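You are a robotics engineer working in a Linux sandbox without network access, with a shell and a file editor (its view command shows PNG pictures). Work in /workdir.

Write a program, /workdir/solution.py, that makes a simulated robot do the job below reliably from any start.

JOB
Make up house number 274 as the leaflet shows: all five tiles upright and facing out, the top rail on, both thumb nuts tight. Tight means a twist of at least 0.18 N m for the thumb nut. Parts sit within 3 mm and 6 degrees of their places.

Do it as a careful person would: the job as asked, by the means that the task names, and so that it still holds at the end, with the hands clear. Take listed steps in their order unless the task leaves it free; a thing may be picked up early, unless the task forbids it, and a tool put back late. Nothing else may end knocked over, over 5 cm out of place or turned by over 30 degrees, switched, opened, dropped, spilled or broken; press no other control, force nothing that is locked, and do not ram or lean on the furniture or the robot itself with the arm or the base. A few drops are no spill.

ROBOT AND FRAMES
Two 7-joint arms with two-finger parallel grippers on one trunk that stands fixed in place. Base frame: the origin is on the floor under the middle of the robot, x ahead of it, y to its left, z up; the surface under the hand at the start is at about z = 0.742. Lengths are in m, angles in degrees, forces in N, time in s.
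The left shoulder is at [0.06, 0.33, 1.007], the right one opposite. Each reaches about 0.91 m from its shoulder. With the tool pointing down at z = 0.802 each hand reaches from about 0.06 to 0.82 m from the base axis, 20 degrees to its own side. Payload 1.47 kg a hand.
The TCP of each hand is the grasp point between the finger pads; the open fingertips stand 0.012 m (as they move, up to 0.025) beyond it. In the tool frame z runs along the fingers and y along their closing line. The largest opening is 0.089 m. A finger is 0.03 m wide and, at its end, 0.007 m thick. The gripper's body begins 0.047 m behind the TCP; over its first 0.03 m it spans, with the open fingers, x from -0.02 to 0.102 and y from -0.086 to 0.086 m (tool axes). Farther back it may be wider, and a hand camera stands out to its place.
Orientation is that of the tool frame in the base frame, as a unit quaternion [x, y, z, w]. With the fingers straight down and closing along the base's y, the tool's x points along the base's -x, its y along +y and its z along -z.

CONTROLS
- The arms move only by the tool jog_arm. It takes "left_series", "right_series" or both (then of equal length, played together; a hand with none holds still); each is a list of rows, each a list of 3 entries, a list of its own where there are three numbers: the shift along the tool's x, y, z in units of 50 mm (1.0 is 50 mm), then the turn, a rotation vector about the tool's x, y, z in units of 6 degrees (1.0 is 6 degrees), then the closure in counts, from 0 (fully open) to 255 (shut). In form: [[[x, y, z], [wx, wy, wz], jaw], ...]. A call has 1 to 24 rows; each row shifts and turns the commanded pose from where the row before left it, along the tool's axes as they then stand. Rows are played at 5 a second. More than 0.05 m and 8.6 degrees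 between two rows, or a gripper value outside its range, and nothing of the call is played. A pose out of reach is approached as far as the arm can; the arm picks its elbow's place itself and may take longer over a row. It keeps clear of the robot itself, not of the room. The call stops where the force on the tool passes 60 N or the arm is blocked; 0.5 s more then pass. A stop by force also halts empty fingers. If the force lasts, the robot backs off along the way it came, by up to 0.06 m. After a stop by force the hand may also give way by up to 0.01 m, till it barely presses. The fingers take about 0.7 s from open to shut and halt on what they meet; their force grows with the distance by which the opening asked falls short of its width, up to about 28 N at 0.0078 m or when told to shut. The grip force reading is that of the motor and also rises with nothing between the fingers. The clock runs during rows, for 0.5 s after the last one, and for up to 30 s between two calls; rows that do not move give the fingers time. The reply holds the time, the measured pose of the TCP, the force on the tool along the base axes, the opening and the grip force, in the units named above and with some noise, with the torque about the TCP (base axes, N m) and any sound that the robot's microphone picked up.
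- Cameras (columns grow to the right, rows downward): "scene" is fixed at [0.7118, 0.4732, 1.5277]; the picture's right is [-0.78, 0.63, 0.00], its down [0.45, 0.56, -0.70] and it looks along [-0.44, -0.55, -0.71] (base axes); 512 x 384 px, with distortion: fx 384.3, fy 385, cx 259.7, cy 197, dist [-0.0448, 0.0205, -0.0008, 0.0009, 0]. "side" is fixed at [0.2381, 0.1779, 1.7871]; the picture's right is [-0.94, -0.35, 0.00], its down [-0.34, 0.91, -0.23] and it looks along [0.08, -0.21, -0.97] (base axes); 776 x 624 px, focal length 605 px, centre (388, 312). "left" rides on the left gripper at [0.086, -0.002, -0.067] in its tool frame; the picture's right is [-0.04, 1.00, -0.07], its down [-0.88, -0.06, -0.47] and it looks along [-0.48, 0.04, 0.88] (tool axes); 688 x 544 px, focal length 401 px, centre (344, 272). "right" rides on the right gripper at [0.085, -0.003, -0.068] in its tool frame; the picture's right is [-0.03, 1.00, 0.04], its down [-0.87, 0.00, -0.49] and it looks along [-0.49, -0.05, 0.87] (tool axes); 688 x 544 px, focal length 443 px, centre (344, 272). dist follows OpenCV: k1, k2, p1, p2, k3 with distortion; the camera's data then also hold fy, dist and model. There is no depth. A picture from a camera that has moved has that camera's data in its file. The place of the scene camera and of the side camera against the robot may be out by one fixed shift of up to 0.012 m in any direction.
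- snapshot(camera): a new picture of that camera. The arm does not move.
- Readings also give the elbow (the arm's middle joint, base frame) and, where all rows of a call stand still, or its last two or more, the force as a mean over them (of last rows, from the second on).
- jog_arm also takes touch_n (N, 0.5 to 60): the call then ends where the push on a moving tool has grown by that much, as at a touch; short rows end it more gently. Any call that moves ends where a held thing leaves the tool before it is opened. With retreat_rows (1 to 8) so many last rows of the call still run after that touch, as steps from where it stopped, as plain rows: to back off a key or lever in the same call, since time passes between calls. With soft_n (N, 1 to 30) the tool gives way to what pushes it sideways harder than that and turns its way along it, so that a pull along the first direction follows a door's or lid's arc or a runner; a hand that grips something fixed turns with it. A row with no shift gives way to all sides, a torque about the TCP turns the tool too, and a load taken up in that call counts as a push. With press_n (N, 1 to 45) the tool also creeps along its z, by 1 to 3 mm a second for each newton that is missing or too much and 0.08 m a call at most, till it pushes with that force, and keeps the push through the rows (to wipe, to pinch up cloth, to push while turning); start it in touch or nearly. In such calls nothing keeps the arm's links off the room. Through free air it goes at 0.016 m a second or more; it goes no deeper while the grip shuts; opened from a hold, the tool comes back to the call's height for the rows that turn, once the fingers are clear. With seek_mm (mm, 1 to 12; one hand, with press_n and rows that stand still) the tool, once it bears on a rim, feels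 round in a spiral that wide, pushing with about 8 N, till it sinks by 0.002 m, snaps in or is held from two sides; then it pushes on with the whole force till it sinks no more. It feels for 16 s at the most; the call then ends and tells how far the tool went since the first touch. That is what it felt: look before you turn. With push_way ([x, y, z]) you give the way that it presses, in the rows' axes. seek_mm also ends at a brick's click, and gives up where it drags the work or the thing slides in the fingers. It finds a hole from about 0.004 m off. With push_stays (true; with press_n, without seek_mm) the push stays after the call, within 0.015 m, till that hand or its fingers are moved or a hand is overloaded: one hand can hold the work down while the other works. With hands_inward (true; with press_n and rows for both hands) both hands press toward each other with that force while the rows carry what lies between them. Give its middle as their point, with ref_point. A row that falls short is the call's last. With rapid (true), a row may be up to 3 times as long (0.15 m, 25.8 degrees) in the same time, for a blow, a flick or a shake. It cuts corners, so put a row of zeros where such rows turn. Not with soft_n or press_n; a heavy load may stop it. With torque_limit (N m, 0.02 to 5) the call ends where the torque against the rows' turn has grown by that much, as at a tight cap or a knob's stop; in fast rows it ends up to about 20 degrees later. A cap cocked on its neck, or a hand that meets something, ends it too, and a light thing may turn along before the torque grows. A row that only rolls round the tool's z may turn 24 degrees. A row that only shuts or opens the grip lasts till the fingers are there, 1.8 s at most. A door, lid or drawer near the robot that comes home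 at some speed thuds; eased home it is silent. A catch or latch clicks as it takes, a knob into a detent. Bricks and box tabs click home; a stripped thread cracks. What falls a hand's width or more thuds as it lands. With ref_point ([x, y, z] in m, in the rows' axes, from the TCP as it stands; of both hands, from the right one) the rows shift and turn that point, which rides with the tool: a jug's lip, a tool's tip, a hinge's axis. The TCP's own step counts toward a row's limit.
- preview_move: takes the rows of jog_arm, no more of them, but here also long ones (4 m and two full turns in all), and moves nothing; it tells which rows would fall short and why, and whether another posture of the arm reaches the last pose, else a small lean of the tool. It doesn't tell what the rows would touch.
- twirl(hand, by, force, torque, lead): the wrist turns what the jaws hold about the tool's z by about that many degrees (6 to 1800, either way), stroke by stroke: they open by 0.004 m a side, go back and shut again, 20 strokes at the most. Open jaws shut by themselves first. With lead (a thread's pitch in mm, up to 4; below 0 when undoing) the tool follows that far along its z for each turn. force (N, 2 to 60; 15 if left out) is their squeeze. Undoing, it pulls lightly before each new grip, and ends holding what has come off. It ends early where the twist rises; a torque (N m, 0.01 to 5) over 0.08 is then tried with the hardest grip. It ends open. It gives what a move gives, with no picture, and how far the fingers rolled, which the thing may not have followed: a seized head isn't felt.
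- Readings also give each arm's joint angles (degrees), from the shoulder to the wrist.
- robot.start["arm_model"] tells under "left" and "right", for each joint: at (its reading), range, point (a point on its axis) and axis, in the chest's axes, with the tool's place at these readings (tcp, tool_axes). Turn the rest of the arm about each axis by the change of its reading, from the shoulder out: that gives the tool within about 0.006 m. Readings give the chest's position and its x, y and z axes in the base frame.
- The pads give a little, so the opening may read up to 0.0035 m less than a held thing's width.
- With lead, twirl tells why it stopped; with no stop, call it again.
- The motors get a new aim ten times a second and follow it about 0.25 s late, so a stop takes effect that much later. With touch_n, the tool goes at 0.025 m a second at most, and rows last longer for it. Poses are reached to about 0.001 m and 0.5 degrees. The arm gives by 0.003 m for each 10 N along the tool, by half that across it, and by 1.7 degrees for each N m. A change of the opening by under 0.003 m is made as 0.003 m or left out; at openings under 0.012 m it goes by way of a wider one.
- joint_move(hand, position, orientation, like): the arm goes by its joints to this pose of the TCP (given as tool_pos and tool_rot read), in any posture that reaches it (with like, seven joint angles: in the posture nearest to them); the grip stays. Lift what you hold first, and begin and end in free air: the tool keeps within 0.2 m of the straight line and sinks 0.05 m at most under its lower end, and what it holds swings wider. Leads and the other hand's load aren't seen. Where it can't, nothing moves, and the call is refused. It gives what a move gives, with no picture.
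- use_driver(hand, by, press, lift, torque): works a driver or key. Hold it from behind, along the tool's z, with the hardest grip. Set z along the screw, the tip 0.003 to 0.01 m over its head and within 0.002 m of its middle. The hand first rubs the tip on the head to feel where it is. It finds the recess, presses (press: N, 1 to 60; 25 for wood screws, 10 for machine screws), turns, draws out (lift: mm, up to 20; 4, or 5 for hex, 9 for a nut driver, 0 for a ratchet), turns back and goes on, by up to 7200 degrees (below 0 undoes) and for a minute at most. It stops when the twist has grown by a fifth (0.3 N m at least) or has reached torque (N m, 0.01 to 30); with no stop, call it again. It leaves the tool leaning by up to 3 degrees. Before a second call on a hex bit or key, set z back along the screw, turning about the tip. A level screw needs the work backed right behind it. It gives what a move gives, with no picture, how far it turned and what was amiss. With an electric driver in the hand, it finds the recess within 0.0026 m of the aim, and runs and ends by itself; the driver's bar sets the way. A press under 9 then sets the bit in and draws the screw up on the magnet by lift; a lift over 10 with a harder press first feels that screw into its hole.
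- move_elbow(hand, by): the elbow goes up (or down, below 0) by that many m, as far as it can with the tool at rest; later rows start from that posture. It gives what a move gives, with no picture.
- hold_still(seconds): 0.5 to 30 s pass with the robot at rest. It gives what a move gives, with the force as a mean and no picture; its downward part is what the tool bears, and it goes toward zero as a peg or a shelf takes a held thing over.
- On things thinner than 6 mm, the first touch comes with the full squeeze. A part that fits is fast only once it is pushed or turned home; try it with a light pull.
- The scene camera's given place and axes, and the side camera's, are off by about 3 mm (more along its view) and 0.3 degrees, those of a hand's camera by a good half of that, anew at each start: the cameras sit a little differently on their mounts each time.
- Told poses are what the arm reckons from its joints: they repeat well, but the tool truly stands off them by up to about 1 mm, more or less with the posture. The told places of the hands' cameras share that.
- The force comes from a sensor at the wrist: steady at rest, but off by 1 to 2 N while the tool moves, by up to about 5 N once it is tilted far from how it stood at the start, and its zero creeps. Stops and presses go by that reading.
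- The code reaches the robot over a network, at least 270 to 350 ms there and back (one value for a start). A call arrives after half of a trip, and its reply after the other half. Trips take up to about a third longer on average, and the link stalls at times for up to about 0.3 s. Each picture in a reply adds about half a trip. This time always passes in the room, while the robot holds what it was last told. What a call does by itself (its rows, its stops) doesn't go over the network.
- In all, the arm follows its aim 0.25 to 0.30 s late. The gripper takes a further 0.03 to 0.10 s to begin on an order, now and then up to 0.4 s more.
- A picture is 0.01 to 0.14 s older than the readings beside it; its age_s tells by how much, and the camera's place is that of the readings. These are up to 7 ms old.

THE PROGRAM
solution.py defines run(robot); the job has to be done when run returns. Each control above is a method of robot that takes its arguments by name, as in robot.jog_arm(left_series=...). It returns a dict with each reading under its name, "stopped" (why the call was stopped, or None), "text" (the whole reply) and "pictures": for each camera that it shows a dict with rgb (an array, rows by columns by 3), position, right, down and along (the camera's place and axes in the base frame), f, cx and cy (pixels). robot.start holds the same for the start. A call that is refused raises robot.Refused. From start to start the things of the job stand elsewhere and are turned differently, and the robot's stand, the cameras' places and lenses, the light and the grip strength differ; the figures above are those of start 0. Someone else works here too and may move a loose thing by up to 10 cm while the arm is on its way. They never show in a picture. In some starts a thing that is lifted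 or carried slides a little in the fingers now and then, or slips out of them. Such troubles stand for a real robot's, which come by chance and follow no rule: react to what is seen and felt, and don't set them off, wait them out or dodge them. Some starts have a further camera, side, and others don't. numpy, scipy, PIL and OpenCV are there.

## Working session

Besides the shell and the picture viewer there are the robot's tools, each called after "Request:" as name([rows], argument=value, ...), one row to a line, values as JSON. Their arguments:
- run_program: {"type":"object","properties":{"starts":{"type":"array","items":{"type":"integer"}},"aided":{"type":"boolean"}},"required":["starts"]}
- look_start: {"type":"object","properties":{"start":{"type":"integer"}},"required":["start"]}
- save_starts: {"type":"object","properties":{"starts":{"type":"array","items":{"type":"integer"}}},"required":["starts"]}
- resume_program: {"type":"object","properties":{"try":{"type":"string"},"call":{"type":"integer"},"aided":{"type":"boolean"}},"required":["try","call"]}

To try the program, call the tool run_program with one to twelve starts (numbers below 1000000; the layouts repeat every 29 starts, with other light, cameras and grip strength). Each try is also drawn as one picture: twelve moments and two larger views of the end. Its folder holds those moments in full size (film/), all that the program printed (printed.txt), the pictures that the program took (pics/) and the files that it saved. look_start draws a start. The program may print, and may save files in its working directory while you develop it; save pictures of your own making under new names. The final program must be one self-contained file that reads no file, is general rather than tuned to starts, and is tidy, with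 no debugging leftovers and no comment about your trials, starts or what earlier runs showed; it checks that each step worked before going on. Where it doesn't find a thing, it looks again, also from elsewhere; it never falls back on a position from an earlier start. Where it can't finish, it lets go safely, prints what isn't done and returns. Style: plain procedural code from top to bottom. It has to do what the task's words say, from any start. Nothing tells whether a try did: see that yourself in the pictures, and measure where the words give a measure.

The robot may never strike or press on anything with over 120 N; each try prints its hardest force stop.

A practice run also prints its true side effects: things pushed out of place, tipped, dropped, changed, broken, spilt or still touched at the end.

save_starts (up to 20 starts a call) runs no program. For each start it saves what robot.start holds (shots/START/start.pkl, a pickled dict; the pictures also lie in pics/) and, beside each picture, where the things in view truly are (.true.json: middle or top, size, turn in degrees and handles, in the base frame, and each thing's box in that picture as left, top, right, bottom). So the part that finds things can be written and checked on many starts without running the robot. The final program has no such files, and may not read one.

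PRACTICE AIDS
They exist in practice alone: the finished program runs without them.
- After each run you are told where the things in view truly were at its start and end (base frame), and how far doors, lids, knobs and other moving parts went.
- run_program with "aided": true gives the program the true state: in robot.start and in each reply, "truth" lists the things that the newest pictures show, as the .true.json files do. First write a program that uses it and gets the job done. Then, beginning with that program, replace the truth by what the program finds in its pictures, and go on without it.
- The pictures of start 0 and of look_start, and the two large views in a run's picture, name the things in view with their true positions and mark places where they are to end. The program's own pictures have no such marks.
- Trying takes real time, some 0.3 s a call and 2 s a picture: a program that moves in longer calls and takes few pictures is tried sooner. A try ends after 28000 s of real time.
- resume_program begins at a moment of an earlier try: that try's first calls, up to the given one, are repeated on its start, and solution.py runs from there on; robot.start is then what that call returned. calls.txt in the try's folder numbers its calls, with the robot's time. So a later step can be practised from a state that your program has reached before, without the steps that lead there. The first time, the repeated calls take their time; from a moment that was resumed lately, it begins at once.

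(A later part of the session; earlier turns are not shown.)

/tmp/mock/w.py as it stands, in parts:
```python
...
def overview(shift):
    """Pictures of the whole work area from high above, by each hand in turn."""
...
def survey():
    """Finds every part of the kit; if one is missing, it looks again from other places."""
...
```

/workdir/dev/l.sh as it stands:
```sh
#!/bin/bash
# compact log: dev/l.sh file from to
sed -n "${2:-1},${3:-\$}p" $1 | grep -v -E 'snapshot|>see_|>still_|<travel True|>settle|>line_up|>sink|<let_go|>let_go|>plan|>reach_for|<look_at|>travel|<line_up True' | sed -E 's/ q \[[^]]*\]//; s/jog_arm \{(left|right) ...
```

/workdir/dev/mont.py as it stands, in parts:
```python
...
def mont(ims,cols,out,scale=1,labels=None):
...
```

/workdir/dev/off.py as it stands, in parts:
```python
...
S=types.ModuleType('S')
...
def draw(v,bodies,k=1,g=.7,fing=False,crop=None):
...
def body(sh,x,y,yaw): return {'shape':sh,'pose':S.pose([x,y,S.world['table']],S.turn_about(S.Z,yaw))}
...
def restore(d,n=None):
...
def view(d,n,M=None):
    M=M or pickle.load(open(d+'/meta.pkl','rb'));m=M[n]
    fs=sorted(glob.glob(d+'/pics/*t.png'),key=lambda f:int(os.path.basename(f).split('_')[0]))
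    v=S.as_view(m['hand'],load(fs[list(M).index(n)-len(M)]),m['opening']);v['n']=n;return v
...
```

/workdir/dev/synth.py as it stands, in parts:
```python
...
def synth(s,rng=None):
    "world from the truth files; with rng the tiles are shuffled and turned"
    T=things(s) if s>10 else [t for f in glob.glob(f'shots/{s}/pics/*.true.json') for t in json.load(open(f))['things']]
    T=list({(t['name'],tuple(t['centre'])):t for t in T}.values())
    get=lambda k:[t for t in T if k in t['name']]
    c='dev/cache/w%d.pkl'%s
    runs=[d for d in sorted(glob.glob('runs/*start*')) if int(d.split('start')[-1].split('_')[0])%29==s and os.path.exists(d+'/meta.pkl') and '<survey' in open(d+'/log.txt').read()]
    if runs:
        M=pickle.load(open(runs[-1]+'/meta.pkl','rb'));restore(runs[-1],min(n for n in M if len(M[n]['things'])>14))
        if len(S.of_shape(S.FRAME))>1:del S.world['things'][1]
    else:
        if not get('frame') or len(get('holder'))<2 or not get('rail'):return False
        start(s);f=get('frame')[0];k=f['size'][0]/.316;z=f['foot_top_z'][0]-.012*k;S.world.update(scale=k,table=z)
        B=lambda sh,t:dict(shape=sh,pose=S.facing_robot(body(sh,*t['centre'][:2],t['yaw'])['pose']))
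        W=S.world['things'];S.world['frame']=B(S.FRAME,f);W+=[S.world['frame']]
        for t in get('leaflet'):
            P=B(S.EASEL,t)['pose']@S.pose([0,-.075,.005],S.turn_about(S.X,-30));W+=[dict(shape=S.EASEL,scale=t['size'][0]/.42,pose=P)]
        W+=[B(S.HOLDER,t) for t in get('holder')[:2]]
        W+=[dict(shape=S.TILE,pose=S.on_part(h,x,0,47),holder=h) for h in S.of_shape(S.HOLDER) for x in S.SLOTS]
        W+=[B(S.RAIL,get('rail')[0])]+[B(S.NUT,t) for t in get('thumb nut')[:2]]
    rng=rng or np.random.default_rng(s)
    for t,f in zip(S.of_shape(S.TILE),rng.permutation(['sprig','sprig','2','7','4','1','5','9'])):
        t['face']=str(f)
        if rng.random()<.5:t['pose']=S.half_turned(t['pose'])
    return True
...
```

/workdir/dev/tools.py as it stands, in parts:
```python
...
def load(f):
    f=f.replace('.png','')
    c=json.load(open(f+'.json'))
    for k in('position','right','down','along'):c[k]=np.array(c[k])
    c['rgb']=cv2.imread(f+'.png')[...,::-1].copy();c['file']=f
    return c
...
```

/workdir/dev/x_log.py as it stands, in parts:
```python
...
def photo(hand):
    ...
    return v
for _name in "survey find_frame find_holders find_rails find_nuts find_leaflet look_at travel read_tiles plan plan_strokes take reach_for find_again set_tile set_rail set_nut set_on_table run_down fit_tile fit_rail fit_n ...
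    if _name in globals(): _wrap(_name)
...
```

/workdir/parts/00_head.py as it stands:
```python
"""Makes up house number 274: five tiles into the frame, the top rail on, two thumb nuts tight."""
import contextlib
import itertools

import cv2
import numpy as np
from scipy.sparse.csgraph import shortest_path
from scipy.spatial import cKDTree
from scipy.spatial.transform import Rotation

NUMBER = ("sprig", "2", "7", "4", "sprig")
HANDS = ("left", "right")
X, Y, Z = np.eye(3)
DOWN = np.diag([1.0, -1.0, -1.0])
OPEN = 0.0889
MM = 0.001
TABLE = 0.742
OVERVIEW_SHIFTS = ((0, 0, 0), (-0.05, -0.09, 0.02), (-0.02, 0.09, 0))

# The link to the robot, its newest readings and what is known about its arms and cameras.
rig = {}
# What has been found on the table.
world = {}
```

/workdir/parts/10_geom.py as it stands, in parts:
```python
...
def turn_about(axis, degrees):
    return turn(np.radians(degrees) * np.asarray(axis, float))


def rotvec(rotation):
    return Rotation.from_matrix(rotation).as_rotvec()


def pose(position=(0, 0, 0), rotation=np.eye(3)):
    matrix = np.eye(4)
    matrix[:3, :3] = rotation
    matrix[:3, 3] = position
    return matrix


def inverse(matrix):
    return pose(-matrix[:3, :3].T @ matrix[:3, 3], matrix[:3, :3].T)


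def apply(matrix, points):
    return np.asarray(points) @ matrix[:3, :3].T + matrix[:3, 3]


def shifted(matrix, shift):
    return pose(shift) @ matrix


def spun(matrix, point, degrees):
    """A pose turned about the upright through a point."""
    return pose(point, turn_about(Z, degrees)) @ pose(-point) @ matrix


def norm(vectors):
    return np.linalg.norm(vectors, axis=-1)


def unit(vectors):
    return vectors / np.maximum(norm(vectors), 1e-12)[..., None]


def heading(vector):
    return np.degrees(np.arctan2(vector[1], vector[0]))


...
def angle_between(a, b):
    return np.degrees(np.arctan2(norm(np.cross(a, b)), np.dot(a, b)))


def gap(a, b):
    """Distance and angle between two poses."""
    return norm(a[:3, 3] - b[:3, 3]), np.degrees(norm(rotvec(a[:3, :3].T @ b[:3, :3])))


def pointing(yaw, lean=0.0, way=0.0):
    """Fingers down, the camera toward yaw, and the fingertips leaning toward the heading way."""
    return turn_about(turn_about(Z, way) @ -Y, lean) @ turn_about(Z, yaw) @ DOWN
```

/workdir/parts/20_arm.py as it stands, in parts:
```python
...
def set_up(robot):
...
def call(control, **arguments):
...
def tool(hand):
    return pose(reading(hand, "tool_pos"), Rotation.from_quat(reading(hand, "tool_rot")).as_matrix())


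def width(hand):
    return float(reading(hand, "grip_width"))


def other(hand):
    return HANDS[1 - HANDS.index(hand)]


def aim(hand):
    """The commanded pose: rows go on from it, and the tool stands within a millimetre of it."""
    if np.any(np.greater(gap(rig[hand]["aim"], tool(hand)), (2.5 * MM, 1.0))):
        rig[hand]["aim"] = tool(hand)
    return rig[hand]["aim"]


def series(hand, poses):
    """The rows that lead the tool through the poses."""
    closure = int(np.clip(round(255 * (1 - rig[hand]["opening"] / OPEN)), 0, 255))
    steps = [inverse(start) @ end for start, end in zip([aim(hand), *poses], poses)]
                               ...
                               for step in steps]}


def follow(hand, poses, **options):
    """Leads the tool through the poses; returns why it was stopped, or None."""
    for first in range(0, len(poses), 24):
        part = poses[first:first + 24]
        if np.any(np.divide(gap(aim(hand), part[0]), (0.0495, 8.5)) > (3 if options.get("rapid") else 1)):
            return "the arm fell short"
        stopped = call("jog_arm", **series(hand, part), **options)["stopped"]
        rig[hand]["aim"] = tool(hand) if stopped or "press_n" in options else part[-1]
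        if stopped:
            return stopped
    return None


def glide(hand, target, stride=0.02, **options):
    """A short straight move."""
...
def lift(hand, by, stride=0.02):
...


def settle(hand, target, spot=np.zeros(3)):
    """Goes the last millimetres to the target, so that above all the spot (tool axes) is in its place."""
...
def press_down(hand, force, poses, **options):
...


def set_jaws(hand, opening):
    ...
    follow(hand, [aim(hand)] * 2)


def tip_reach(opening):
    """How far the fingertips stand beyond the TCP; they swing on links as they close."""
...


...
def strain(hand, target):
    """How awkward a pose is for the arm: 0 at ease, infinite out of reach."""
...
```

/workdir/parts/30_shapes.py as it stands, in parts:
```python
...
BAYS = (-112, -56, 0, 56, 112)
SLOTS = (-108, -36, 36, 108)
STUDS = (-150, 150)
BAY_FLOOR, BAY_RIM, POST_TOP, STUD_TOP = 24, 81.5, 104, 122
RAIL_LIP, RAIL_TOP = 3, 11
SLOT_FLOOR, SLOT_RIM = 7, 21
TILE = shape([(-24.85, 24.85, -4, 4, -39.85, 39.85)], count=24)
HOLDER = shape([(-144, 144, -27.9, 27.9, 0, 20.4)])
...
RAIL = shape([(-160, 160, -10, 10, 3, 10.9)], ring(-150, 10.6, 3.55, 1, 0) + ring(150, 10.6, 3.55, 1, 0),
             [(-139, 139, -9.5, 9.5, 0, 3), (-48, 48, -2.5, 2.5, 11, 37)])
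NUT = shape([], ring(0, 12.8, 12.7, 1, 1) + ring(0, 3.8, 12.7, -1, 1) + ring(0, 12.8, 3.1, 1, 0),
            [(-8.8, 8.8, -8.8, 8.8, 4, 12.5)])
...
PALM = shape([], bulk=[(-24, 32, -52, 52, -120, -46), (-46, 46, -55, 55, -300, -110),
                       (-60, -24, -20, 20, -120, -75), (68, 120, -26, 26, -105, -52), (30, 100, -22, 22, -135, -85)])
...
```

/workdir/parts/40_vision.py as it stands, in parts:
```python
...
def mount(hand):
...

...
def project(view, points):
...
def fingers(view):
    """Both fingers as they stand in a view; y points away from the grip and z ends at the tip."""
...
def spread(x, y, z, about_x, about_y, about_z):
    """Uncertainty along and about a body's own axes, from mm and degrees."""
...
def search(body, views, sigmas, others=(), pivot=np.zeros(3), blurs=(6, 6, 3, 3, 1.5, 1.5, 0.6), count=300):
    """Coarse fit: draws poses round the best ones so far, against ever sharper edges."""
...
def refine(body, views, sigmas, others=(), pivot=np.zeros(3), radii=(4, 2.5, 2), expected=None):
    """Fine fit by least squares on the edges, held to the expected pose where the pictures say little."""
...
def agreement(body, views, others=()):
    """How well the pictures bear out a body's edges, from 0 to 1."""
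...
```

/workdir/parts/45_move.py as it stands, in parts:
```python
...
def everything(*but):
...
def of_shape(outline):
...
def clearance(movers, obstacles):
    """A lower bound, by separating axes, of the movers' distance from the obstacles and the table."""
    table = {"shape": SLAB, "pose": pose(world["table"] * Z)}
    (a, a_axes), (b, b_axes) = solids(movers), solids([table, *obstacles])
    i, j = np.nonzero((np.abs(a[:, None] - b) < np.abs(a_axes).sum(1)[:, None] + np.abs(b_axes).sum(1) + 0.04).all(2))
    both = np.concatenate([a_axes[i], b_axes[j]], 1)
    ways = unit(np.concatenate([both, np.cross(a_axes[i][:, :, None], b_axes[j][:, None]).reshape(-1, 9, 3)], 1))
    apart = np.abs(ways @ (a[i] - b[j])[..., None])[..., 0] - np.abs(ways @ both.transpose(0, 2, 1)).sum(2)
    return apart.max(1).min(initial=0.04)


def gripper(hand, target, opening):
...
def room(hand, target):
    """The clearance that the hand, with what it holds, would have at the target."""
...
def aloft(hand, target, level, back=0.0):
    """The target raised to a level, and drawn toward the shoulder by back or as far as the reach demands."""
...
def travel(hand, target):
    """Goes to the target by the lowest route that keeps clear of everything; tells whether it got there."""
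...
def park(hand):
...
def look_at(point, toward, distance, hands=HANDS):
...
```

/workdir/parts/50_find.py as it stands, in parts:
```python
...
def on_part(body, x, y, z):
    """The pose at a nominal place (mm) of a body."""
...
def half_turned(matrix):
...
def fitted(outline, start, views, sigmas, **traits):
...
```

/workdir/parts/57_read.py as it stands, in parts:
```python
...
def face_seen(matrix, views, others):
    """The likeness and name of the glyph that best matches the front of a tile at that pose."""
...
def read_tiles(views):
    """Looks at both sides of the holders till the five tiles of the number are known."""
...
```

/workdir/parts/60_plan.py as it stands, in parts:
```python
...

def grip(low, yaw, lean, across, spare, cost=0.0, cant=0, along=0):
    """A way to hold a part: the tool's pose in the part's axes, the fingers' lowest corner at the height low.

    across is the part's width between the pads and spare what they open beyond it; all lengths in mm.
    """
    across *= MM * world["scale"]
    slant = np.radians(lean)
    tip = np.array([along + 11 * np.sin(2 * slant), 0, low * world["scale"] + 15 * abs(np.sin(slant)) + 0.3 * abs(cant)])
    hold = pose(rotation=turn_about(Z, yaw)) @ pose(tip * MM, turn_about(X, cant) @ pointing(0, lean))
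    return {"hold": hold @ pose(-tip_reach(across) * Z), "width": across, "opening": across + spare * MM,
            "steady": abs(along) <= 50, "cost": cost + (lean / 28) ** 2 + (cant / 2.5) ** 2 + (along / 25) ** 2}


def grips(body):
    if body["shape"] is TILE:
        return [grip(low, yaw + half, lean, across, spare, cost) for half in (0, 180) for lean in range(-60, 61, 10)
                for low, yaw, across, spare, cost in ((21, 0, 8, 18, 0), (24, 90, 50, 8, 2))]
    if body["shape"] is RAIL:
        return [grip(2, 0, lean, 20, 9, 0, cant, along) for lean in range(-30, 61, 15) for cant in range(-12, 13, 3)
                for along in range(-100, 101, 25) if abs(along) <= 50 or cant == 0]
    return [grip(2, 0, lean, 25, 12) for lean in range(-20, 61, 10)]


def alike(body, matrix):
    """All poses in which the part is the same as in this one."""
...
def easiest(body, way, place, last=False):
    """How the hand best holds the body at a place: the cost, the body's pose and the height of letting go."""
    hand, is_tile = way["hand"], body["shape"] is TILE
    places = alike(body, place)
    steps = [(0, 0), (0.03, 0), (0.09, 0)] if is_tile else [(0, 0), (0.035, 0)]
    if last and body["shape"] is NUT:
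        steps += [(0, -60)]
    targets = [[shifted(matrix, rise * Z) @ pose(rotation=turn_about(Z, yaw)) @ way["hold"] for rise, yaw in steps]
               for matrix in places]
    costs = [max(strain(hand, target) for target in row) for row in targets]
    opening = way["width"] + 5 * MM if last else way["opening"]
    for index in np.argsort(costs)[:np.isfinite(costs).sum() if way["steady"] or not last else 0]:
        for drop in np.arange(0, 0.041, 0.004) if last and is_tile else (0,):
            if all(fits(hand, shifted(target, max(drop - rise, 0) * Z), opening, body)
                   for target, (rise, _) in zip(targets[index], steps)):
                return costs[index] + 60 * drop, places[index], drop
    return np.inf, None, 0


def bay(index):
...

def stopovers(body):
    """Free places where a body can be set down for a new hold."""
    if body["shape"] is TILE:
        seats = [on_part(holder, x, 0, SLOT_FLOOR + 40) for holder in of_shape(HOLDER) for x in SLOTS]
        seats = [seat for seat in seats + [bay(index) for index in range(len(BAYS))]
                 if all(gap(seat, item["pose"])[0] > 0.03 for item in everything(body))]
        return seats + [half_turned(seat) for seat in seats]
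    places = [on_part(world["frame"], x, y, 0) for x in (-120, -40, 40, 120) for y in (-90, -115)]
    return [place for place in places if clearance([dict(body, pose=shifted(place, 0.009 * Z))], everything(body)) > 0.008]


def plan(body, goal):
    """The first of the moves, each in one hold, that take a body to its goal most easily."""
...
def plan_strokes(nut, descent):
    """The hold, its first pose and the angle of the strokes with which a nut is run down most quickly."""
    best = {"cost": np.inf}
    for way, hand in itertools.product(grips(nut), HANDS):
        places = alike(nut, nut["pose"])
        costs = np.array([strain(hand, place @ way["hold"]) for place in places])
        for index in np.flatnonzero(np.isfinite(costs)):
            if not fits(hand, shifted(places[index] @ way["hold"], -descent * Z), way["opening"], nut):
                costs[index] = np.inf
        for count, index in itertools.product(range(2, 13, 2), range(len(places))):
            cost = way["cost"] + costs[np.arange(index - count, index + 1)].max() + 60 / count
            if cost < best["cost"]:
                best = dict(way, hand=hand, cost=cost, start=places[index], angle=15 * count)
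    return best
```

```bash
cd /workdir && W=170 dev/l.sh runs/025_start89/log.txt 1 22; cat > dev/t11.py <<'E'
from off import *
d='runs/025_start89';ns=list(pickle.load(open(d+'/meta.pkl','rb')));print(ns)
v=restore(d,ns[0]);t=max(S.of_shape(S.TILE),key=lambda t:t['pose'][2,3])
mont([draw(v,[],1,.7),draw(v,[t],3.5,.6,False,(t['pose'][:3,3]+[0,0,.01],(500,544))),draw(view(d,ns[6]),[],1,1)],3,'pics/m.png',.8)
E
python3 dev/t11.py
```

```text
#1 j18} <340.0 -128.8 1012.4 y-20.4 t39.8@-20> w7.7 F [0.1, 0.2, -0.4] T [0.01, -0.02, 0.0] 
#2 j17} <340.1 32.2 1142.7 y89.9 t30.2@-90> w14.4 F [-0.6, -0.2, -0.2] T [0.01, -0.08, 0.08] 
#3 move_elbow {hand=left by=0.2} <340.3 33.0 1144.0 y89.9 t30.2@-90> w14.4 F [-0.3, 0.2, -0.2] T [-0.03, -0.05, 0.06] left hand out of reach, approached as far as the arm
#6 j17} <281.1 480.0 1117.1 y20.0 t0.1@-79> w14.4 F [-0.2, -0.5, 0.3] T [0.08, -0.04, 0.01] 
#7 move_elbow {hand=left by=0.2} <281.2 479.6 1117.4 y20.0 t0.1@-79> w14.4 F [-0.2, -0.4, 0.2] T [0.05, -0.03, 0.01] left hand out of reach, approached as far as the arm 
#8 j14} <555.3 -122.3 997.4 y30.1 t40.3@29> w7.7 F [0.0, 0.5, -0.3] T [0.05, 0.02, 0.0] 
#9 j2} <555.3 -122.6 997.3 y29.9 t40.2@29> w19.7 F [0.2, 0.4, 0.2] T [0.06, 0.03, 0.01] heard: thud
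#10 j14} <420.5 -219.0 1135.5 y-0.1 t22.0@0> w88.8 F [0.0, 0.3, 0.1] T [-0.01, -0.01, 0.0] 
[4, 5, 11, 13, 15, 18, 21, 23, 25, 28]
```

View /workdir/pics/m.png

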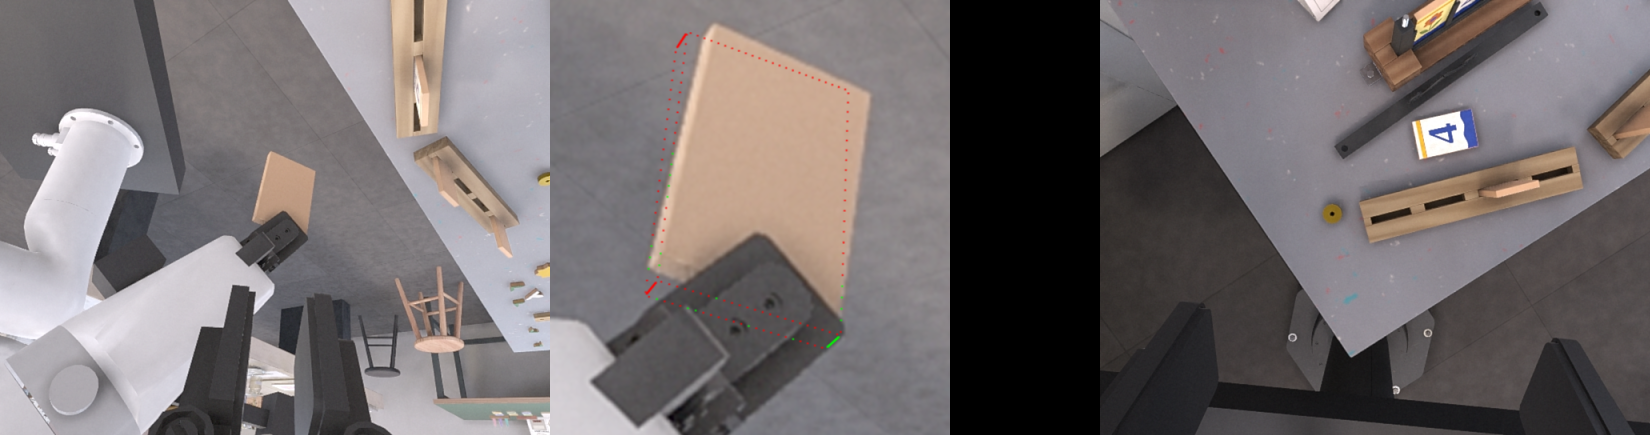

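```bash
cd /workdir && cp -r parts dev/parts_ctx3
cat > parts/62_track.py <<'E'
# ---------------------------------------------------------------- keeping track of the parts

def refit(body, views, sigmas, pivot=np.zeros(3), screens=()):
    """The pose near a body's expected one that the pictures bear out best; notes how well as its fit."""
    others, best = [*everything(body), *screens], {"fit": -1}
    for breadth in (0, 1, 3):
        trial = dict(body)
        if breadth:
            search(trial, views, breadth * sigmas, others, pivot)
        refine(trial, views, max(breadth, 1) * sigmas / 2, others, pivot, (6, 4, 3), body["pose"])
        trial["fit"] = agreement(trial, views, others)
        if trial["fit"] > best["fit"] + 0.05 + 0.02 * breadth:
            best = trial
        if best["fit"] > 0.7:
            break
    body["fit"] = best["fit"]
    return best["pose"]


def move_with_tiles(body, matrix):
    for tile in of_shape(TILE):
        if tile["holder"] is body:
            tile["pose"] = matrix @ inverse(body["pose"]) @ tile["pose"]
    body["pose"] = matrix


def still_there(body, views, least=0.4):
    """Refits a resting body to new pictures; False if they don't show it about where it was."""
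    up = np.round(np.abs(body["pose"][2, :3]))
    matrix = refit(body, views, spread(*(2 - 1.5 * up), *(1.5 * up + X if body["shape"] is TILE else 0.7 * up)))
    if body["fit"] > max(least, 0.4):
        move_with_tiles(body, matrix)
    return body["fit"] > least


def see_in_hand(body, move, view):
    """Refits a held body; between the pads it can only slide and pivot."""
    hand, closing = move["hand"], np.round(np.abs(move["hold"][:3, 1]))
    sigmas = spread(*(2.5 - 2.2 * closing), *(0.3 + 2.2 * closing))
    screens = [] if view["hand"] == hand else gripper(hand, tool(hand), width(hand))
    if body["shape"] is RAIL:
        sigmas[[0, 3]] = 4 * MM if screens else 1e-7, 0.005 + abs(move["hold"][2, 1])
    matrix = refit(body, [view], sigmas, apply(move["hold"], (tip_reach(move["width"]) - 8 * MM) * Z), screens)
    if body["fit"] > 0.4:
        body["pose"] = matrix


def show(body, move):
    """Holds a body before the other hand's camera, over the table, to see how it has slid in the fingers."""
    hand, helper = move["hand"], other(move["hand"])
    toward = 90 if hand == "left" else -90
    square = turn_about(Z, -90 - heading(move["hold"][:3, 1])) @ move["hold"][:3, :3]
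    options = []
    for x, y, swing, slant in itertools.product((-150, -50, 50, 150), (-60, -140, -220), (-25, 0, 25), (-20, 20)):
        target = pose(on_part(world["frame"], x, y, 240)[:3, 3], turn_about(Z, swing + slant) @ square)
        rotation = pointing(swing - toward, 30, swing + toward)
        post = pose(target[:3, 3] - 0.03 * Z - rotation @ apply(mount(helper), 0.33 * Z), rotation)
        cost = strain(hand, target) + strain(helper, post) - 500 * (room(hand, target) + room(helper, post))
        options.append((cost + (swing / 25) ** 2 + (y / 200) ** 2 + (x / 200) ** 2, target, post))
    _, target, post = min(options, key=lambda option: option[0])
    rig[helper]["opening"] = OPEN
    if travel(hand, target) and travel(helper, post):
        see_in_hand(body, move, photo(helper))
    park(helper)


def is_home(body, seat):
    """Looks from the front, if need be from several sides, whether a part is down on its seat and shows its face."""
    for aside in (0, 0.6, -0.6):
        view = look_at(seat[:3, 3], unit(world["frame"]["pose"][:3, :3] @ [aside, -1, 0.9]), 0.28)
        matrix = refit(body, [view], spread(1.5, 0.4, 3, 0, 0.5, 0) if body["shape"] is not NUT else spread(1, 1, 3, 0, 0, 0))
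        likeness, name = face_seen(matrix, [view], []) if "face" in body else (1, None)
        if body["fit"] > 0.4 and gap(matrix, seat)[0] < 0.005 and likeness > 0.6 and name == body.get("face"):
            return True
    return False


def places_of(body, views):
    """Poses at which the pictures show a part like this one, apart from the other known parts."""
    known, world["things"] = world["things"], everything(body)
    if body["shape"] is TILE:
        found = find_loose_tiles(body, views)
    else:
        found = (find_holders if body["shape"] is HOLDER else find_rails if body["shape"] is RAIL else find_nuts)(views)
        for item in found:
            item["pose"] = min(item["pose"], half_turned(item["pose"]), key=lambda matrix: gap(matrix, body["pose"])[1])
    world["things"] = known
    return found


def find_loose_tiles(tile, views):
    seats = [seat for seat in stopovers(tile) if gap(seat, tile["pose"])[1] < 90]
    trials = [fitted(TILE, seat, views, spread(1, 1, 1, 1, 0, 1), holder=base_under(seat)) for seat in seats]
    return sorted((trial for trial in trials if trial["fit"] > 0.55), key=lambda trial: -trial["fit"])


def find_again(body):
    """Looks over the whole table for a part that is not where it was, and notes what else has been moved."""
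    for shift in OVERVIEW_SHIFTS:
        views = overview(shift)
        on_table = [item for item in of_shape(HOLDER) + of_shape(RAIL) + of_shape(NUT)
                    if item is not body and item["pose"][2, 3] < world["table"] + 0.01]
        for item in on_table + [body]:
            if not still_there(item, views, 0.55):
                for found in places_of(item, views)[:1]:
                    move_with_tiles(item, found["pose"])
                    item.update(found)
        if body["fit"] > 0.5:
            return
    raise RuntimeError("it is not to be seen anywhere")


E
cat > parts/65_handle.py <<'E'
# ---------------------------------------------------------------- handling a part

def holds(move):
    return -4.5 * MM < width(move["hand"]) - move["width"] < 3 * MM


def reach_for(body, move):
    """Brings the open fingers round the body, looking on the way; tells whether they got there."""
    hand = move["hand"]
    body["pose"] = move["start"]
    park(other(hand))
    rig[hand]["opening"] = move["opening"]
    target = body["pose"] @ move["hold"]
    if not (travel(hand, aloft(hand, target, target[2, 3] + 0.05)) and still_there(body, [photo(hand)])):
        return False
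    for rise in (0.025, 0):
        if glide(hand, shifted(body["pose"] @ move["hold"], rise * Z), 0.005, touch_n=6):
            return False
        if not still_there(body, [photo(hand)], 0.25):
            return False
    settle(hand, body["pose"] @ move["hold"])
    return True


def take(body, move):
    """Takes hold of the body as the move says and lifts it; tells whether the hand has it."""
    hand = move["hand"]
    if not reach_for(body, move):
        return False
    set_jaws(hand, 0)
    if not holds(move):
        return False
    height = 0.075 if body.get("holder") is world["frame"] else 0.035
    rig[hand]["held"], body["holder"] = body, None
    lift(hand, height, 0.009)
    return holds(move)


def let_go(hand):
    rig[hand]["held"] = None
    set_jaws(hand, rig[hand]["opening"] or max(width(hand) + 7 * MM, 14 * MM))
    lift(hand, 0.04, 0.012)


def over(body, move, rise):
    """The tool's pose that brings the held body straight above its goal."""
    return shifted(move["goal"] @ inverse(body["pose"]) @ tool(move["hand"]), rise * Z)


def line_up(body, move, rise):
    """Brings the held body's foot exactly above its goal. A tile is seen only edge on, so it is not refitted."""
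    hand, is_tile = move["hand"], body["shape"] is TILE
    if not is_tile:
        see_in_hand(body, move, photo(hand))
    settle(hand, over(body, move, rise), apply(inverse(tool(hand)) @ body["pose"], -40 * MM * Z * is_tile))
    return holds(move)


def above_goal(body, move):
    return body["pose"][2, 3] - move["goal"][2, 3]


def sink(body, move, rise, stride, touch):
    """Lowers the held body till it is rise above its goal or touches; returns how high it is then."""
    glide(move["hand"], shifted(aim(move["hand"]), (rise - above_goal(body, move)) * Z), stride, touch_n=touch)
    return above_goal(body, move)


def feel_in(body, move, rim):
    """Lowers the held body past a rim, giving way to the chamfers, at its goal or at places just round it."""
    hand = move["hand"]
    for along, across in ((0, 0), (3, 0), (-3, 0), (0, 2), (0, -2)):
        probe = dict(move, goal=move["goal"] @ pose(np.array([along, across, 0]) * MM))
        if not line_up(body, probe, rim + 0.008):
            return False
        if sink(body, move, rim - 0.012, 0.002, 4) > rim - 0.009:
            press_down(hand, 7, [aim(hand)] * 8, soft_n=1.5)
        height = above_goal(body, move)
        if height < rim - 0.005:
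            return True
        lift(hand, 0.018, 0.006)
        if height > rim + 0.003:
            break
    return False


def set_tile(tile, move):
    """Lowers a held tile into a bay of the frame or a slot of a holder; returns where it rests, or None."""
    hand, seat, base = move["hand"], move["goal"], base_under(move["goal"])
    rim = (BAY_RIM - BAY_FLOOR if base is world["frame"] else SLOT_RIM - SLOT_FLOOR) * MM * world["scale"]
    if not (travel(hand, over(tile, move, rim + 0.033)) and line_up(tile, move, rim + 0.02)):
        return None
    seen = dict(base)
    refine(seen, [photo(hand)], spread(*(1.5 * np.abs(move["hold"][:2, 1])), 0.3, 0, 0, 0.05), everything(base))
    if not feel_in(tile, dict(move, goal=seen["pose"] @ inverse(base["pose"]) @ seat), rim):
        return None
    sink(tile, move, move["drop"], 0.005, 6)
    tile["holder"] = base
    return seat


def set_on_table(body, move):
    arrived = travel(move["hand"], over(body, move, 0.035)) and line_up(body, move, 0.02)
    return move["goal"] if arrived and sink(body, move, -0.002, 0.002, 4) < 0.008 else None


def set_aside(body, move):
    return (set_tile if body["shape"] is TILE and move["goal"][2, 2] > 0.9 else set_on_table)(body, move)


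def set_rail(rail, move):
    """Lowers the held rail over both studs and presses it down on the posts."""
    hand, tips = move["hand"], (STUD_TOP - POST_TOP) * MM * world["scale"]
    if not (travel(hand, over(rail, move, tips + 0.022)) and line_up(rail, move, tips + 0.016) and feel_in(rail, move, tips)):
        return None
    press_down(hand, 8, [aim(hand)] * 12, soft_n=2)
    if above_goal(rail, move) < 0.004:
        return move["goal"]
    glide(hand, shifted(aim(hand), 0.04 * Z), 0.003, soft_n=2)
    return None


def set_nut(nut, move):
    """Sets the held nut on its stud and turns it till a light pull shows that the thread has taken."""
    hand, rail = move["hand"], of_shape(RAIL)[0]
    tip = (STUD_TOP - POST_TOP + RAIL_LIP - RAIL_TOP) * MM * world["scale"]
    views = []
    for aside in (-15, 15):
        if not travel(hand, move["goal"] @ pose(np.array([-40, aside, 32]) * MM) @ move["hold"]):
            return None
        views.append(photo(hand))
    seat = inverse(rail["pose"]) @ move["goal"]
    still_there(rail, views)
    move = dict(move, goal=rail["pose"] @ seat)
    for attempt in range(3):
        if not (travel(hand, over(nut, move, tip + 0.015)) and line_up(nut, move, tip + 0.004)):
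            return None
        sink(nut, move, tip - 0.005, 0.001, 3)
        press_down(hand, 5, [aim(hand)] * 4, **({"seek_mm": 1 + 2 * attempt} if attempt else {"soft_n": 2}))
        press_down(hand, 4, [spun(aim(hand), nut["pose"][:3, 3], -angle) for angle in range(5, 61, 5)], torque_limit=0.25)
        if holds(move) and glide(hand, shifted(aim(hand), 0.016 * Z), 0.001, touch_n=8):
            lift(hand, -0.002)
            return shifted(move["goal"], (tip - 0.002) * Z)
    return None


def deliver(body, move, set_down):
    """Sets the held body down and lets go of it. If it won't go in, the other hand looks at how it is held."""
    for attempt in range(3):
        if attempt and holds(move):
            show(body, move)
        rest = set_down(body, move) if holds(move) else None
        if rest is not None:
            let_go(move["hand"])
            body["pose"] = rest
            return True
    return False


def bring(body, goal, set_in_place):
    """Takes a body to its goal, by way of other places where one hold won't do, and anew after a mishap."""
    for _ in range(10):
        move = plan(body, goal)
        if move["cost"] == np.inf:
            raise RuntimeError("no hand can take it to its place")
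        taken = take(body, move)
        if taken and deliver(body, move, set_in_place if move["last"] else set_aside):
            if move["last"]:
                return
            continue
        body.setdefault("failed", []).append(move["index"])
        if not (taken and holds(move)):
            let_go(move["hand"])
            find_again(body)
        elif not deliver(body, dict(move, goal=move["start"], drop=0), set_aside):
            break
    raise RuntimeError("it does not go into its place")


def run_down(nut, seat, twist):
    """Turns a started nut stroke by stroke; tells whether three strokes in a row ended at the twist asked for."""
    move = plan_strokes(nut, nut["pose"][2, 3] - seat[2, 3] - 0.002)
    hand, stops = move["hand"], 0
    if reach_for(nut, move):
        centre = nut["pose"][:3, 3]
        glide(hand, shifted(aim(hand), (seat[2, 3] + 0.002 - centre[2]) * Z), 0.003, touch_n=6)
        rapid = bool(angle_between(move["hold"][:3, 2], -Z) < 15)
        step = 15 if rapid else 7.5
        stroke = [spun(aim(hand), centre, -angle) for angle in np.arange(0, move["angle"] + 1, step)]
        for _ in range(3200 // move["angle"] + 4):
            rig[hand]["opening"] = 0
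            slowly = [spun(aim(hand), centre, -angle) for angle in np.arange(1.5, 31, 1.5)]
            stopped = follow(hand, [aim(hand)] + (slowly if stops else stroke[1:]), torque_limit=twist, rapid=rapid and not stops)
            stops = stops + 1 if stopped and holds(move) else 0
            if stops == 3 or not holds(move):
                break
            rig[hand]["opening"] = move["opening"]
            reached = int(gap(aim(hand), stroke[0])[1] / step - 0.01)
            follow(hand, [aim(hand)] + stroke[reached::-1], rapid=rapid)
        nut["pose"] = shifted(nut["pose"], (seat[2, 3] - centre[2]) * Z)
    let_go(hand)
    return stops == 3


E
cat > parts/70_job.py <<'E'
# ---------------------------------------------------------------- the steps of the leaflet

def fit_part(body, seat, set_in_place):
    for _ in range(3):
        bring(body, seat, set_in_place)
        if is_home(body, seat):
            return
        find_again(body)
    raise RuntimeError("it is not seen to sit in its place")


def fit_tile(index):
    tiles = [tile for tile in of_shape(TILE) if tile.get("face") == NUMBER[index] and tile["holder"] is not world["frame"]]
    fit_part(min(tiles, key=lambda tile: plan(tile, bay(index))["cost"]), bay(index), set_tile)


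def fit_rail(index):
    rail = of_shape(RAIL)[index]
    if not still_there(rail, [look_at(rail["pose"][:3, 3], Z, 0.3)], 0.5):
        find_again(rail)
    fit_part(rail, on_part(world["frame"], 0, 0, POST_TOP - RAIL_LIP), set_rail)


def fit_nut(index):
    stud = on_part(world["frame"], STUDS[index], 0, POST_TOP)
    loose = [nut for nut in of_shape(NUT) if nut["pose"][2, 3] < world["table"] + 0.05]
    nut = min(loose, key=lambda item: gap(item["pose"], stud)[0])
    for twist in TWISTS:
        seat = min((on_part(of_shape(RAIL)[0], x, 0, RAIL_TOP) for x in STUDS), key=lambda end: gap(end, stud)[0])
        if gap(nut["pose"], seat)[0] > 0.02:
            bring(nut, seat, set_nut)
        if run_down(nut, seat, twist) and is_home(nut, seat):
            return
        find_again(nut)
    raise RuntimeError("it does not come tight")


def clear_away():
    """Sets down what a hand still holds and takes both hands away from the work."""
    for hand in HANDS:
        held = rig[hand]["held"]
        if held:
            for place in table_places(held)[:1]:
                travel(hand, shifted(tool(hand), place[:3, 3] + 0.12 * Z - held["pose"][:3, 3]))
            glide(hand, shifted(aim(hand), (world["table"] - held["pose"][2, 3]) * Z), 0.005, touch_n=4)
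            let_go(hand)
    for hand in HANDS:
        park(hand)


def run(robot):
    set_up(robot)
    steps = [("the left sprig tile", fit_tile, 0), ("the right sprig tile", fit_tile, 4),
             ("tile 2", fit_tile, 1), ("tile 7", fit_tile, 2), ("tile 4", fit_tile, 3), ("the top rail", fit_rail, 0),
             ("the left thumb nut", fit_nut, 0), ("the right thumb nut", fit_nut, 1)]
    done = 0
    try:
        read_tiles(survey())
        for _, fit, index in steps:
            fit(index)
            done += 1
        print("Done: the five tiles and the rail are in place, and both nuts are tight.")
    except RuntimeError as trouble:
        print(f"Not done: {', '.join(step[0] for step in steps[done:])}. Stopped at the first of these: {trouble}.")
    clear_away()
E
python3 - <<'E'
p='/workdir/parts/60_plan.py'; s=open(p).read()
s=s.replace('''    return [grip(2, 0, lean, 25, 12) for lean in range(-20, 61, 10)]
''','''    return [grip(2, 0, lean, 25, 12, abs(along), 0, along) for lean in range(-30, 61, 10) for along in (0, -6, 6)]
''')
s=s.replace('''def stopovers(body):
    """Free places where a body can be set down for a new hold."""
    if body["shape"] is TILE:
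        seats = [on_part(holder, x, 0, SLOT_FLOOR + 40) for holder in of_shape(HOLDER) for x in SLOTS]
        seats = [seat for seat in seats + [bay(index) for index in range(len(BAYS))]
                 if all(gap(seat, item["pose"])[0] > 0.03 for item in everything(body))]
        return seats + [half_turned(seat) for seat in seats]
    places = [on_part(world["frame"], x, y, 0) for x in (-120, -40, 40, 120) for y in (-90, -115)]
    return [place for place in places if clearance([dict(body, pose=shifted(place, 0.009 * Z))], everything(body)) > 0.008]
''','''def base_under(seat):
    """The frame or the holder to which a tile's seat belongs."""
    return min([world["frame"], *of_shape(HOLDER)], key=lambda body: norm((inverse(body["pose"]) @ seat)[:2, 3] * [1, 10]))


def table_places(body):
    """Free places for a body on the table before the frame."""
    places = [on_part(world["frame"], x, y, 40 * (body["shape"] is TILE)) for x in (-40, 40, -120, 120) for y in (-90, -115)]
    return [place for place in places if clearance([dict(body, pose=shifted(place, 0.009 * Z))], everything(body)) > 0.008]


def stopovers(body):
    """Free places where a body can be set down for a new hold."""
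    if body["shape"] is not TILE:
        return table_places(body)
    seats = [on_part(holder, x, 0, SLOT_FLOOR + 40) for holder in of_shape(HOLDER) for x in SLOTS]
    seats = [seat for seat in seats + [bay(index) for index in range(len(BAYS))]
             if all(gap(seat, item["pose"])[0] > 0.03 for item in everything(body))]
    return seats + [half_turned(seat) for seat in seats]
''')
s=s.replace('''                best = dict(way, hand=hand, cost=cost, start=places[index], angle=15 * count)
''','''                best = dict(way, hand=hand, cost=cost, start=places[index], angle=15 * count)
    if best["cost"] == np.inf:
        raise RuntimeError("no hand has room to turn it")
''')
open(p,'w').write(s)
p='/workdir/parts/00_head.py'; s=open(p).read()
s=s.replace('OVERVIEW_SHIFTS =','# Twists (N m) at which a nut is taken as tight; the lower ones are for pads that slip first.\nTWISTS = (0.28, 0.25, 0.22, 0.22)\nOVERVIEW_SHIFTS =')
open(p,'w').write(s)
p='/workdir/parts/20_arm.py'; s=open(p).read()
s=s.replace('''        if np.any(np.divide(gap(aim(hand), part[0]), (0.0495, 8.5)) > (3 if options.get("rapid") else 1)):
            return "the arm fell short"
        stopped = call("jog_arm", **series(hand, part), **options)["stopped"]
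''','''        try:
            stopped = call("jog_arm", **series(hand, part), **options)["stopped"]
        except rig["robot"].Refused as refusal:
            return f"refused: {refusal}"
''')
open(p,'w').write(s)
p='/workdir/dev/x_log.py'; s=open(p).read()
s=s.replace("recover put_back is_home","show deliver places_of face_check is_home")
open(p,'w').write(s)
E
cat > dev/t11.py <<'E'
from off import *
d='runs/025_start89';ns=list(pickle.load(open(d+'/meta.pkl','rb')))
v=restore(d,ns[0]);t=max(S.of_shape(S.TILE),key=lambda t:t['pose'][2,3]);own=view(d,ns[1])
S.tool=lambda h:own['tool'];S.width=lambda h:.0077
p=t['pose'];S.see_in_hand(t,dict(S.grips(t)[20],hand='right'),v);D=S.inverse(p)@t['pose'];print(t['fit'],D[:3,3]*1000,np.degrees(S.rotvec(D[:3,:3])))
restore(d);V=[view(d,n) for n in ns[2:]]
for b in S.everything():
    if b['shape'] not in (S.EASEL,) if 0 else b['shape'] is not S.EASEL:
        p=b['pose'];S.still_there(b,V,.55);print(len(b['shape']['edges']),'%.2f %.1f'%(b['fit'],S.gap(p,b['pose'])[0]*1000),end=' | ')
t=min(S.of_shape(S.TILE),key=lambda t:t['pose'][2,3]);print()
for seat in S.stopovers(t)[:6]:
    b=dict(t,pose=seat);S.still_there(b,V);print('%.2f %.2f'%(b['fit'],S.fitted(S.TILE,seat,V,S.spread(1,1,1,1,0,1))['fit']),end=' | ')
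print()
for b in S.of_shape(S.HOLDER)+S.of_shape(S.RAIL)+S.of_shape(S.NUT):
    p=b['pose']
    for sh in ((.03,0),(.08,0),(0,.02),(.02,.05)):
        S.move_with_tiles(b,p@S.pose([*sh,0]));S.still_there(b,V,.99);f=S.places_of(b,V);print('%.2f->%s'%(b['fit'],'%.1f'%(1000*S.gap(f[0]['pose'],p)[0]) if f else None),end=' ')
    S.move_with_tiles(b,p);print()
restore('runs/023_start88');F=S.world['frame']
for n,x in zip(S.of_shape(S.NUT),(150,-150)):
    t0=time.time();m=S.plan(n,S.on_part(F,x,0,112));print(m['cost'],m['hand'],m['hold'][:3,3],m['last'],time.time()-t0)
E
timeout 500 python3 dev/t11.py
```

```text
0.8122029477128953 [ 3.007  0.006 -4.532] [-0.05  -6.147  0.009]
5876 0.79 0.4 | 968 0.89 0.5 | 968 0.85 0.5 | 288 0.10 0.0 | 288 0.85 0.2 | 288 0.83 0.2 | 288 0.81 0.4 | 288 0.82 0.2 | 288 0.79 0.4 | 288 0.84 0.2 | 288 0.82 0.5 | 964 0.84 1.1 | 132 0.84 0.3 | 132 0.83 0.3 | 
0.28 0.28 | 0.33 0.34 | 0.54 0.36 | 0.28 0.29 | 0.22 0.28 | 0.61 0.52 | 
0.71->0.3 0.64->0.3 0.88->0.3 0.35->0.3 
0.83->0.2 0.58->0.2 0.83->0.2 0.30->0.2 
0.74->0.1 0.68->0.1 0.40->0.1 0.31->0.1 
0.84->0.3 0.40->0.3 0.84->0.3 0.04->0.3 
0.16->0.0 0.57->0.0 0.83->0.0 0.48->0.0 
14.0 right [0.    0.    0.027] True 1.2490789890289307
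inf left [0.003 0.    0.031] True 6.0161309242248535
```

```bash
cd /workdir && cat > dev/t11.py <<'E'
from off import *
restore('runs/023_start88');F=S.world['frame'];nut=S.of_shape(S.NUT)[1];E=S.everything(nut)
out=[]
for w,(lean,along) in zip(S.grips(nut),[(l,a) for l in range(-30,61,10) for a in (0,-6,6)]):
  for k,m in enumerate(S.alike(nut,S.pose(nut['pose'][:3,3],F['pose'][:3,:3]))):
    P=S.gripper('left',m@w['hold'],w['opening']);f=S.clearance(P[:2],E)
    if f>.0012:
        c=[S.clearance([dict(P[2],shape=dict(boxes=b[None]))],E) for b in S.PALM['boxes']]
        out.append((round(min(c)*1000,1),lean,along,k*15,round(f*1000,1),np.round(np.array(c)*1000),round(S.strain('left',m@w['hold']),1)))
for o in sorted(out,key=lambda o:-o[0])[:8]:print(o)
print(S.heading((S.inverse(F['pose'])@nut['pose'])[:3,0]))
d='runs/025_start89';ns=list(pickle.load(open(d+'/meta.pkl','rb')));v=restore(d,ns[0]);own=view(d,ns[1])
im=draw(v,[],1.5,.7)
for b in S.PALM['boxes']:
    P=S.apply(own['tool'],[[b[0,i],0,b[2,j]] for i,j in((0,0),(0,1),(1,1),(1,0))]);cv2.polylines(im,[(S.project(v,P)*1.5).astype(np.int32)],True,(0,0,255))
cv2.imwrite('pics/m.png',im[300:,:700])
E
timeout 500 python3 dev/t11.py
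```

```text
(np.float64(4.0), 30, -6, 270, np.float64(2.4), array([40., 27., 19.,  4., 37.]), inf)
(np.float64(0.7), 0, -6, 255, np.float64(2.2), array([ 4., 17., 40.,  3.,  1.]), inf)
(np.float64(-0.0), -10, -6, 270, np.float64(3.7), array([ 1., 10., 40., 11., -0.]), np.float64(2.5))
(np.float64(-0.0), 0, 0, 90, np.float64(2.6), array([18., 17., -0.,  7., 40.]), np.float64(0.0))
(np.float64(-0.0), 0, 0, 270, np.float64(2.6), array([10., 17., 40.,  6., -0.]), inf)
(np.float64(-0.0), 0, -6, 270, np.float64(3.7), array([16., 17., 40., -0., -0.]), inf)
(np.float64(-0.0), 0, 6, 75, np.float64(2.2), array([11., 17., -0.,  3., 36.]), np.float64(0.0))
(np.float64(-0.0), 0, 6, 90, np.float64(3.7), array([24., 17., -0.,  2., 36.]), np.float64(0.0))
85.12464222009747
```

View /workdir/pics/m.png

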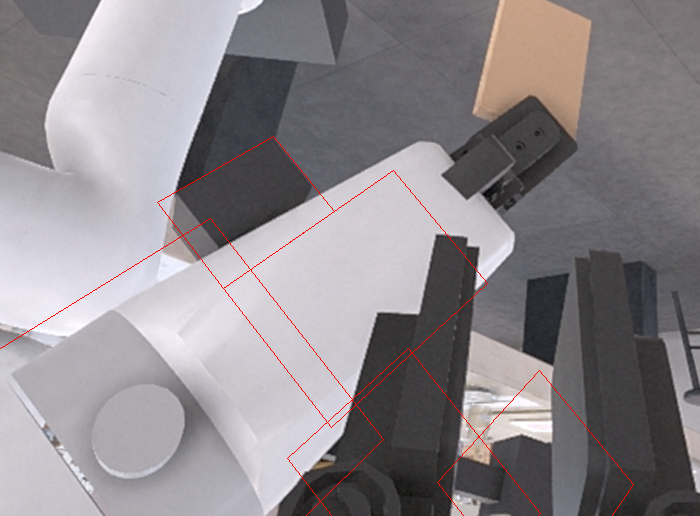

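```bash
cd /workdir && python3 - <<'E'
p='/workdir/parts/60_plan.py'; s=open(p).read()
s=s.replace('cost=0.0, cant=0, along=0):','cost=0.0, cant=0, along=0, steady=True):')
s=s.replace('''what they open beyond it; all lengths in mm.
''','''what they open beyond it; all lengths in mm.
    A hold that is not steady only serves to get a part out of a tight spot.
''')
s=s.replace('"steady": abs(along) <= 50,','"steady": steady,')
s=s.replace('''        return [grip(2, 0, lean, 20, 9, 0, cant, along) for lean in range(-30, 61, 15) for cant in range(-12, 13, 3)
                for along in range(-100, 101, 25) if abs(along) <= 50 or cant == 0]
    return [grip(2, 0, lean, 25, 12, abs(along), 0, along) for lean in range(-30, 61, 10) for along in (0, -6, 6)]
''','''        return [grip(2, 0, lean, 20, 9, 0, cant, along, abs(along) <= 50) for lean in range(-30, 61, 15)
                for cant in range(-12, 13, 3) for along in range(-100, 101, 25) if abs(along) <= 50 or cant == 0]
    return [grip(2, 0, lean, 25, 12) for lean in range(-30, 61, 10)] + [
        grip(1.5, 0, lean, 25, 8, 0, cant, along, False)
        for lean in range(-15, 46, 15) for cant in (-13, 0, 13) for along in (-6, 0, 6)]
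''')
s=s.replace('''    hand, is_tile = way["hand"], body["shape"] is TILE
''','''    if last and not way["steady"]:
        return np.inf, None, 0
    hand, is_tile = way["hand"], body["shape"] is TILE
''').replace('[:np.isfinite(costs).sum() if way["steady"] or not last else 0]','[:np.isfinite(costs).sum()]')
s=s.replace('itertools.product(grips(nut), HANDS)','itertools.product([way for way in grips(nut) if way["steady"]], HANDS)')
s=s.replace('''for x in (-40, 40, -120, 120) for y in (-90, -115)]''','''for x in (-40, 40, -120, 120) for y in (-90, -115)]''')
open(p,'w').write(s)
p='/workdir/parts/45_move.py'; s=open(p).read()
s=s.replace('return apart.max(1).min(initial=0.04)','return np.where(norm(ways) > 0.99, apart, -1).max(1).min(initial=0.04)')
open(p,'w').write(s)
E
cat > dev/t13.py <<'E'
from synth import *
cv2.setNumThreads(1)
if len(sys.argv)<2:
  P=[]
  for s in range(29):
    if synth(s):
        F=S.inverse(S.world['frame']['pose']);P+=[((F@n['pose'])[:2,3]*1000).astype(int).tolist() for n in S.of_shape(S.NUT)]
  print(sorted(P,key=lambda p:p[1]));sys.exit()
for a in sys.argv[1:]:
    s=int(a);rng=np.random.default_rng(s);synth(s);F=S.world['frame'];nut=S.of_shape(S.NUT)[0];spots=[]
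    for k in range(400):
        p=S.on_part(F,rng.uniform(-260,260),rng.uniform(-150,110),0)@S.pose(rotation=S.turn_about(S.Z,rng.uniform(0,15)))
        if S.clearance([dict(nut,pose=S.shifted(p,.006*S.Z))],S.everything(nut))>.008:spots.append(p)
    for t,b in zip(rng.permutation(S.of_shape(S.TILE)),range(5)):t['pose']=S.bay(b)
    S.of_shape(S.RAIL)[0]['pose']=S.on_part(F,0,0,101);o=[]
    for p in spots[:10]:
        nut['pose']=p;xy=(S.inverse(F['pose'])@p)[:2,3]*1000;m=S.plan(nut,S.on_part(F,150*np.sign(xy[0]),0,112));o.append('(%d,%d)%s'%(*xy,'NONE' if m['cost']==np.inf else '' if m['last'] else 's'))
    print(s,[((S.inverse(F['pose'])@e['pose'])[:2,3]*1000).astype(int).tolist() for e in S.of_shape(S.EASEL)],' '.join(o),flush=True)
E
sed -i "s/'<survey' in open/'<survey [' in open/" dev/synth.py; python3 dev/t13.py; cat > dev/t11.py <<'E'
from off import *
restore('runs/023_start88');F=S.world['frame']
for n,x in zip(S.of_shape(S.NUT),(150,-150)):
    t0=time.time();m=S.plan(n,S.on_part(F,x,0,112));print(m['cost'],m['hand'],m['hold'][:3].round(3).tolist(),m['last'],time.time()-t0)
E
python3 dev/t11.py; (timeout 500 python3 dev/t13.py 0 1 2 3 & timeout 500 python3 dev/t13.py 5 8 15 28; wait)
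```

```text
[[-216, -285], [-344, -252], [301, -234], [-17, -157], [139, -155], [-344, -148], [-204, -136], [-317, -127], [-313, -117], [-288, -112], [259, -107], [383, -102], [-366, -99], [-228, -98], [173, -97], [222, -95], [260, -94], [-203, -92], [-288, -88], [130, -83], [153, -81], [127, -81], [-352, -81], [-315, -76], [203, -71], [-342, -69], [-155, -61], [155, -59], [-85, -58], [15, -56], [-36, -56], [211, -54], [242, -51], [-278, -45], [277, -37], [297, -36], [-251, -34], [250, -22], [-300, -19], [-289, -1], [276, -1], [225, 0], [236, 5], [282, 5], [-247, 6], [273, 9], [248, 16], [-160, 52], [-252, 62], [186, 70], [106, 77], [-323, 101]]
14.0 right [[1.0, 0.0, 0.0, 0.0], [0.0, -1.0, 0.0, 0.0], [0.0, 0.0, -1.0, 0.027]] True 1.4099483489990234
inf left [[0.866, 0.0, -0.5, 0.003], [0.0, -1.0, 0.0, 0.0], [-0.5, 0.0, -0.866, 0.031]] True 10.650484085083008
0 [[13, 145]] (76,-85) (-269,65) (242,66) (-180,79) (267,30) (-7,86) (52,-66) (217,-97) (-231,71) (-145,83)
5 [[12, 154]] (163,61)s (-114,-139) (-48,-142) (267,20) (-34,106) (-122,80) (95,78) (211,78) (163,-69) (-141,-68)
8 [[-148, 124]] (154,78) (-33,-54) (-169,-102) (-187,-55) (-259,-106) (-240,101) (262,-122) (-130,-137) (115,-69) (209,6)
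1 [[-65, 156]] (6,95) (230,-67) (-242,45) (-87,54)s (-152,-80) (236,37) (-236,-12) (-224,16) (-158,-127) (185,76)
2 [[7, 124]] (-199,5) (-152,-127) (64,95)NONE (-52,-95) (5,76)s (-88,84)NONE (94,-114) (-145,75)NONE (-30,76)NONE (-21,78)NONE
15 [[-43, 115]] (97,60)NONE (-229,-1) (110,-58) (239,51)NONE (27,91)s (196,-47)s (17,92)s (205,-27)s (133,51)NONE (-120,-94)
28 [[144, 141]] (184,80)s (196,97) (149,-64) (63,-146) (-216,41) (-107,102)NONE (209,100) (227,-13) (190,74) (-226,29)
3 [[-21, 100]] (-192,-46) (227,-72) (97,-70) (235,-69) (195,2)NONE (215,-92) (-140,63)s (91,60)NONE (128,75)NONE (184,-75)
```

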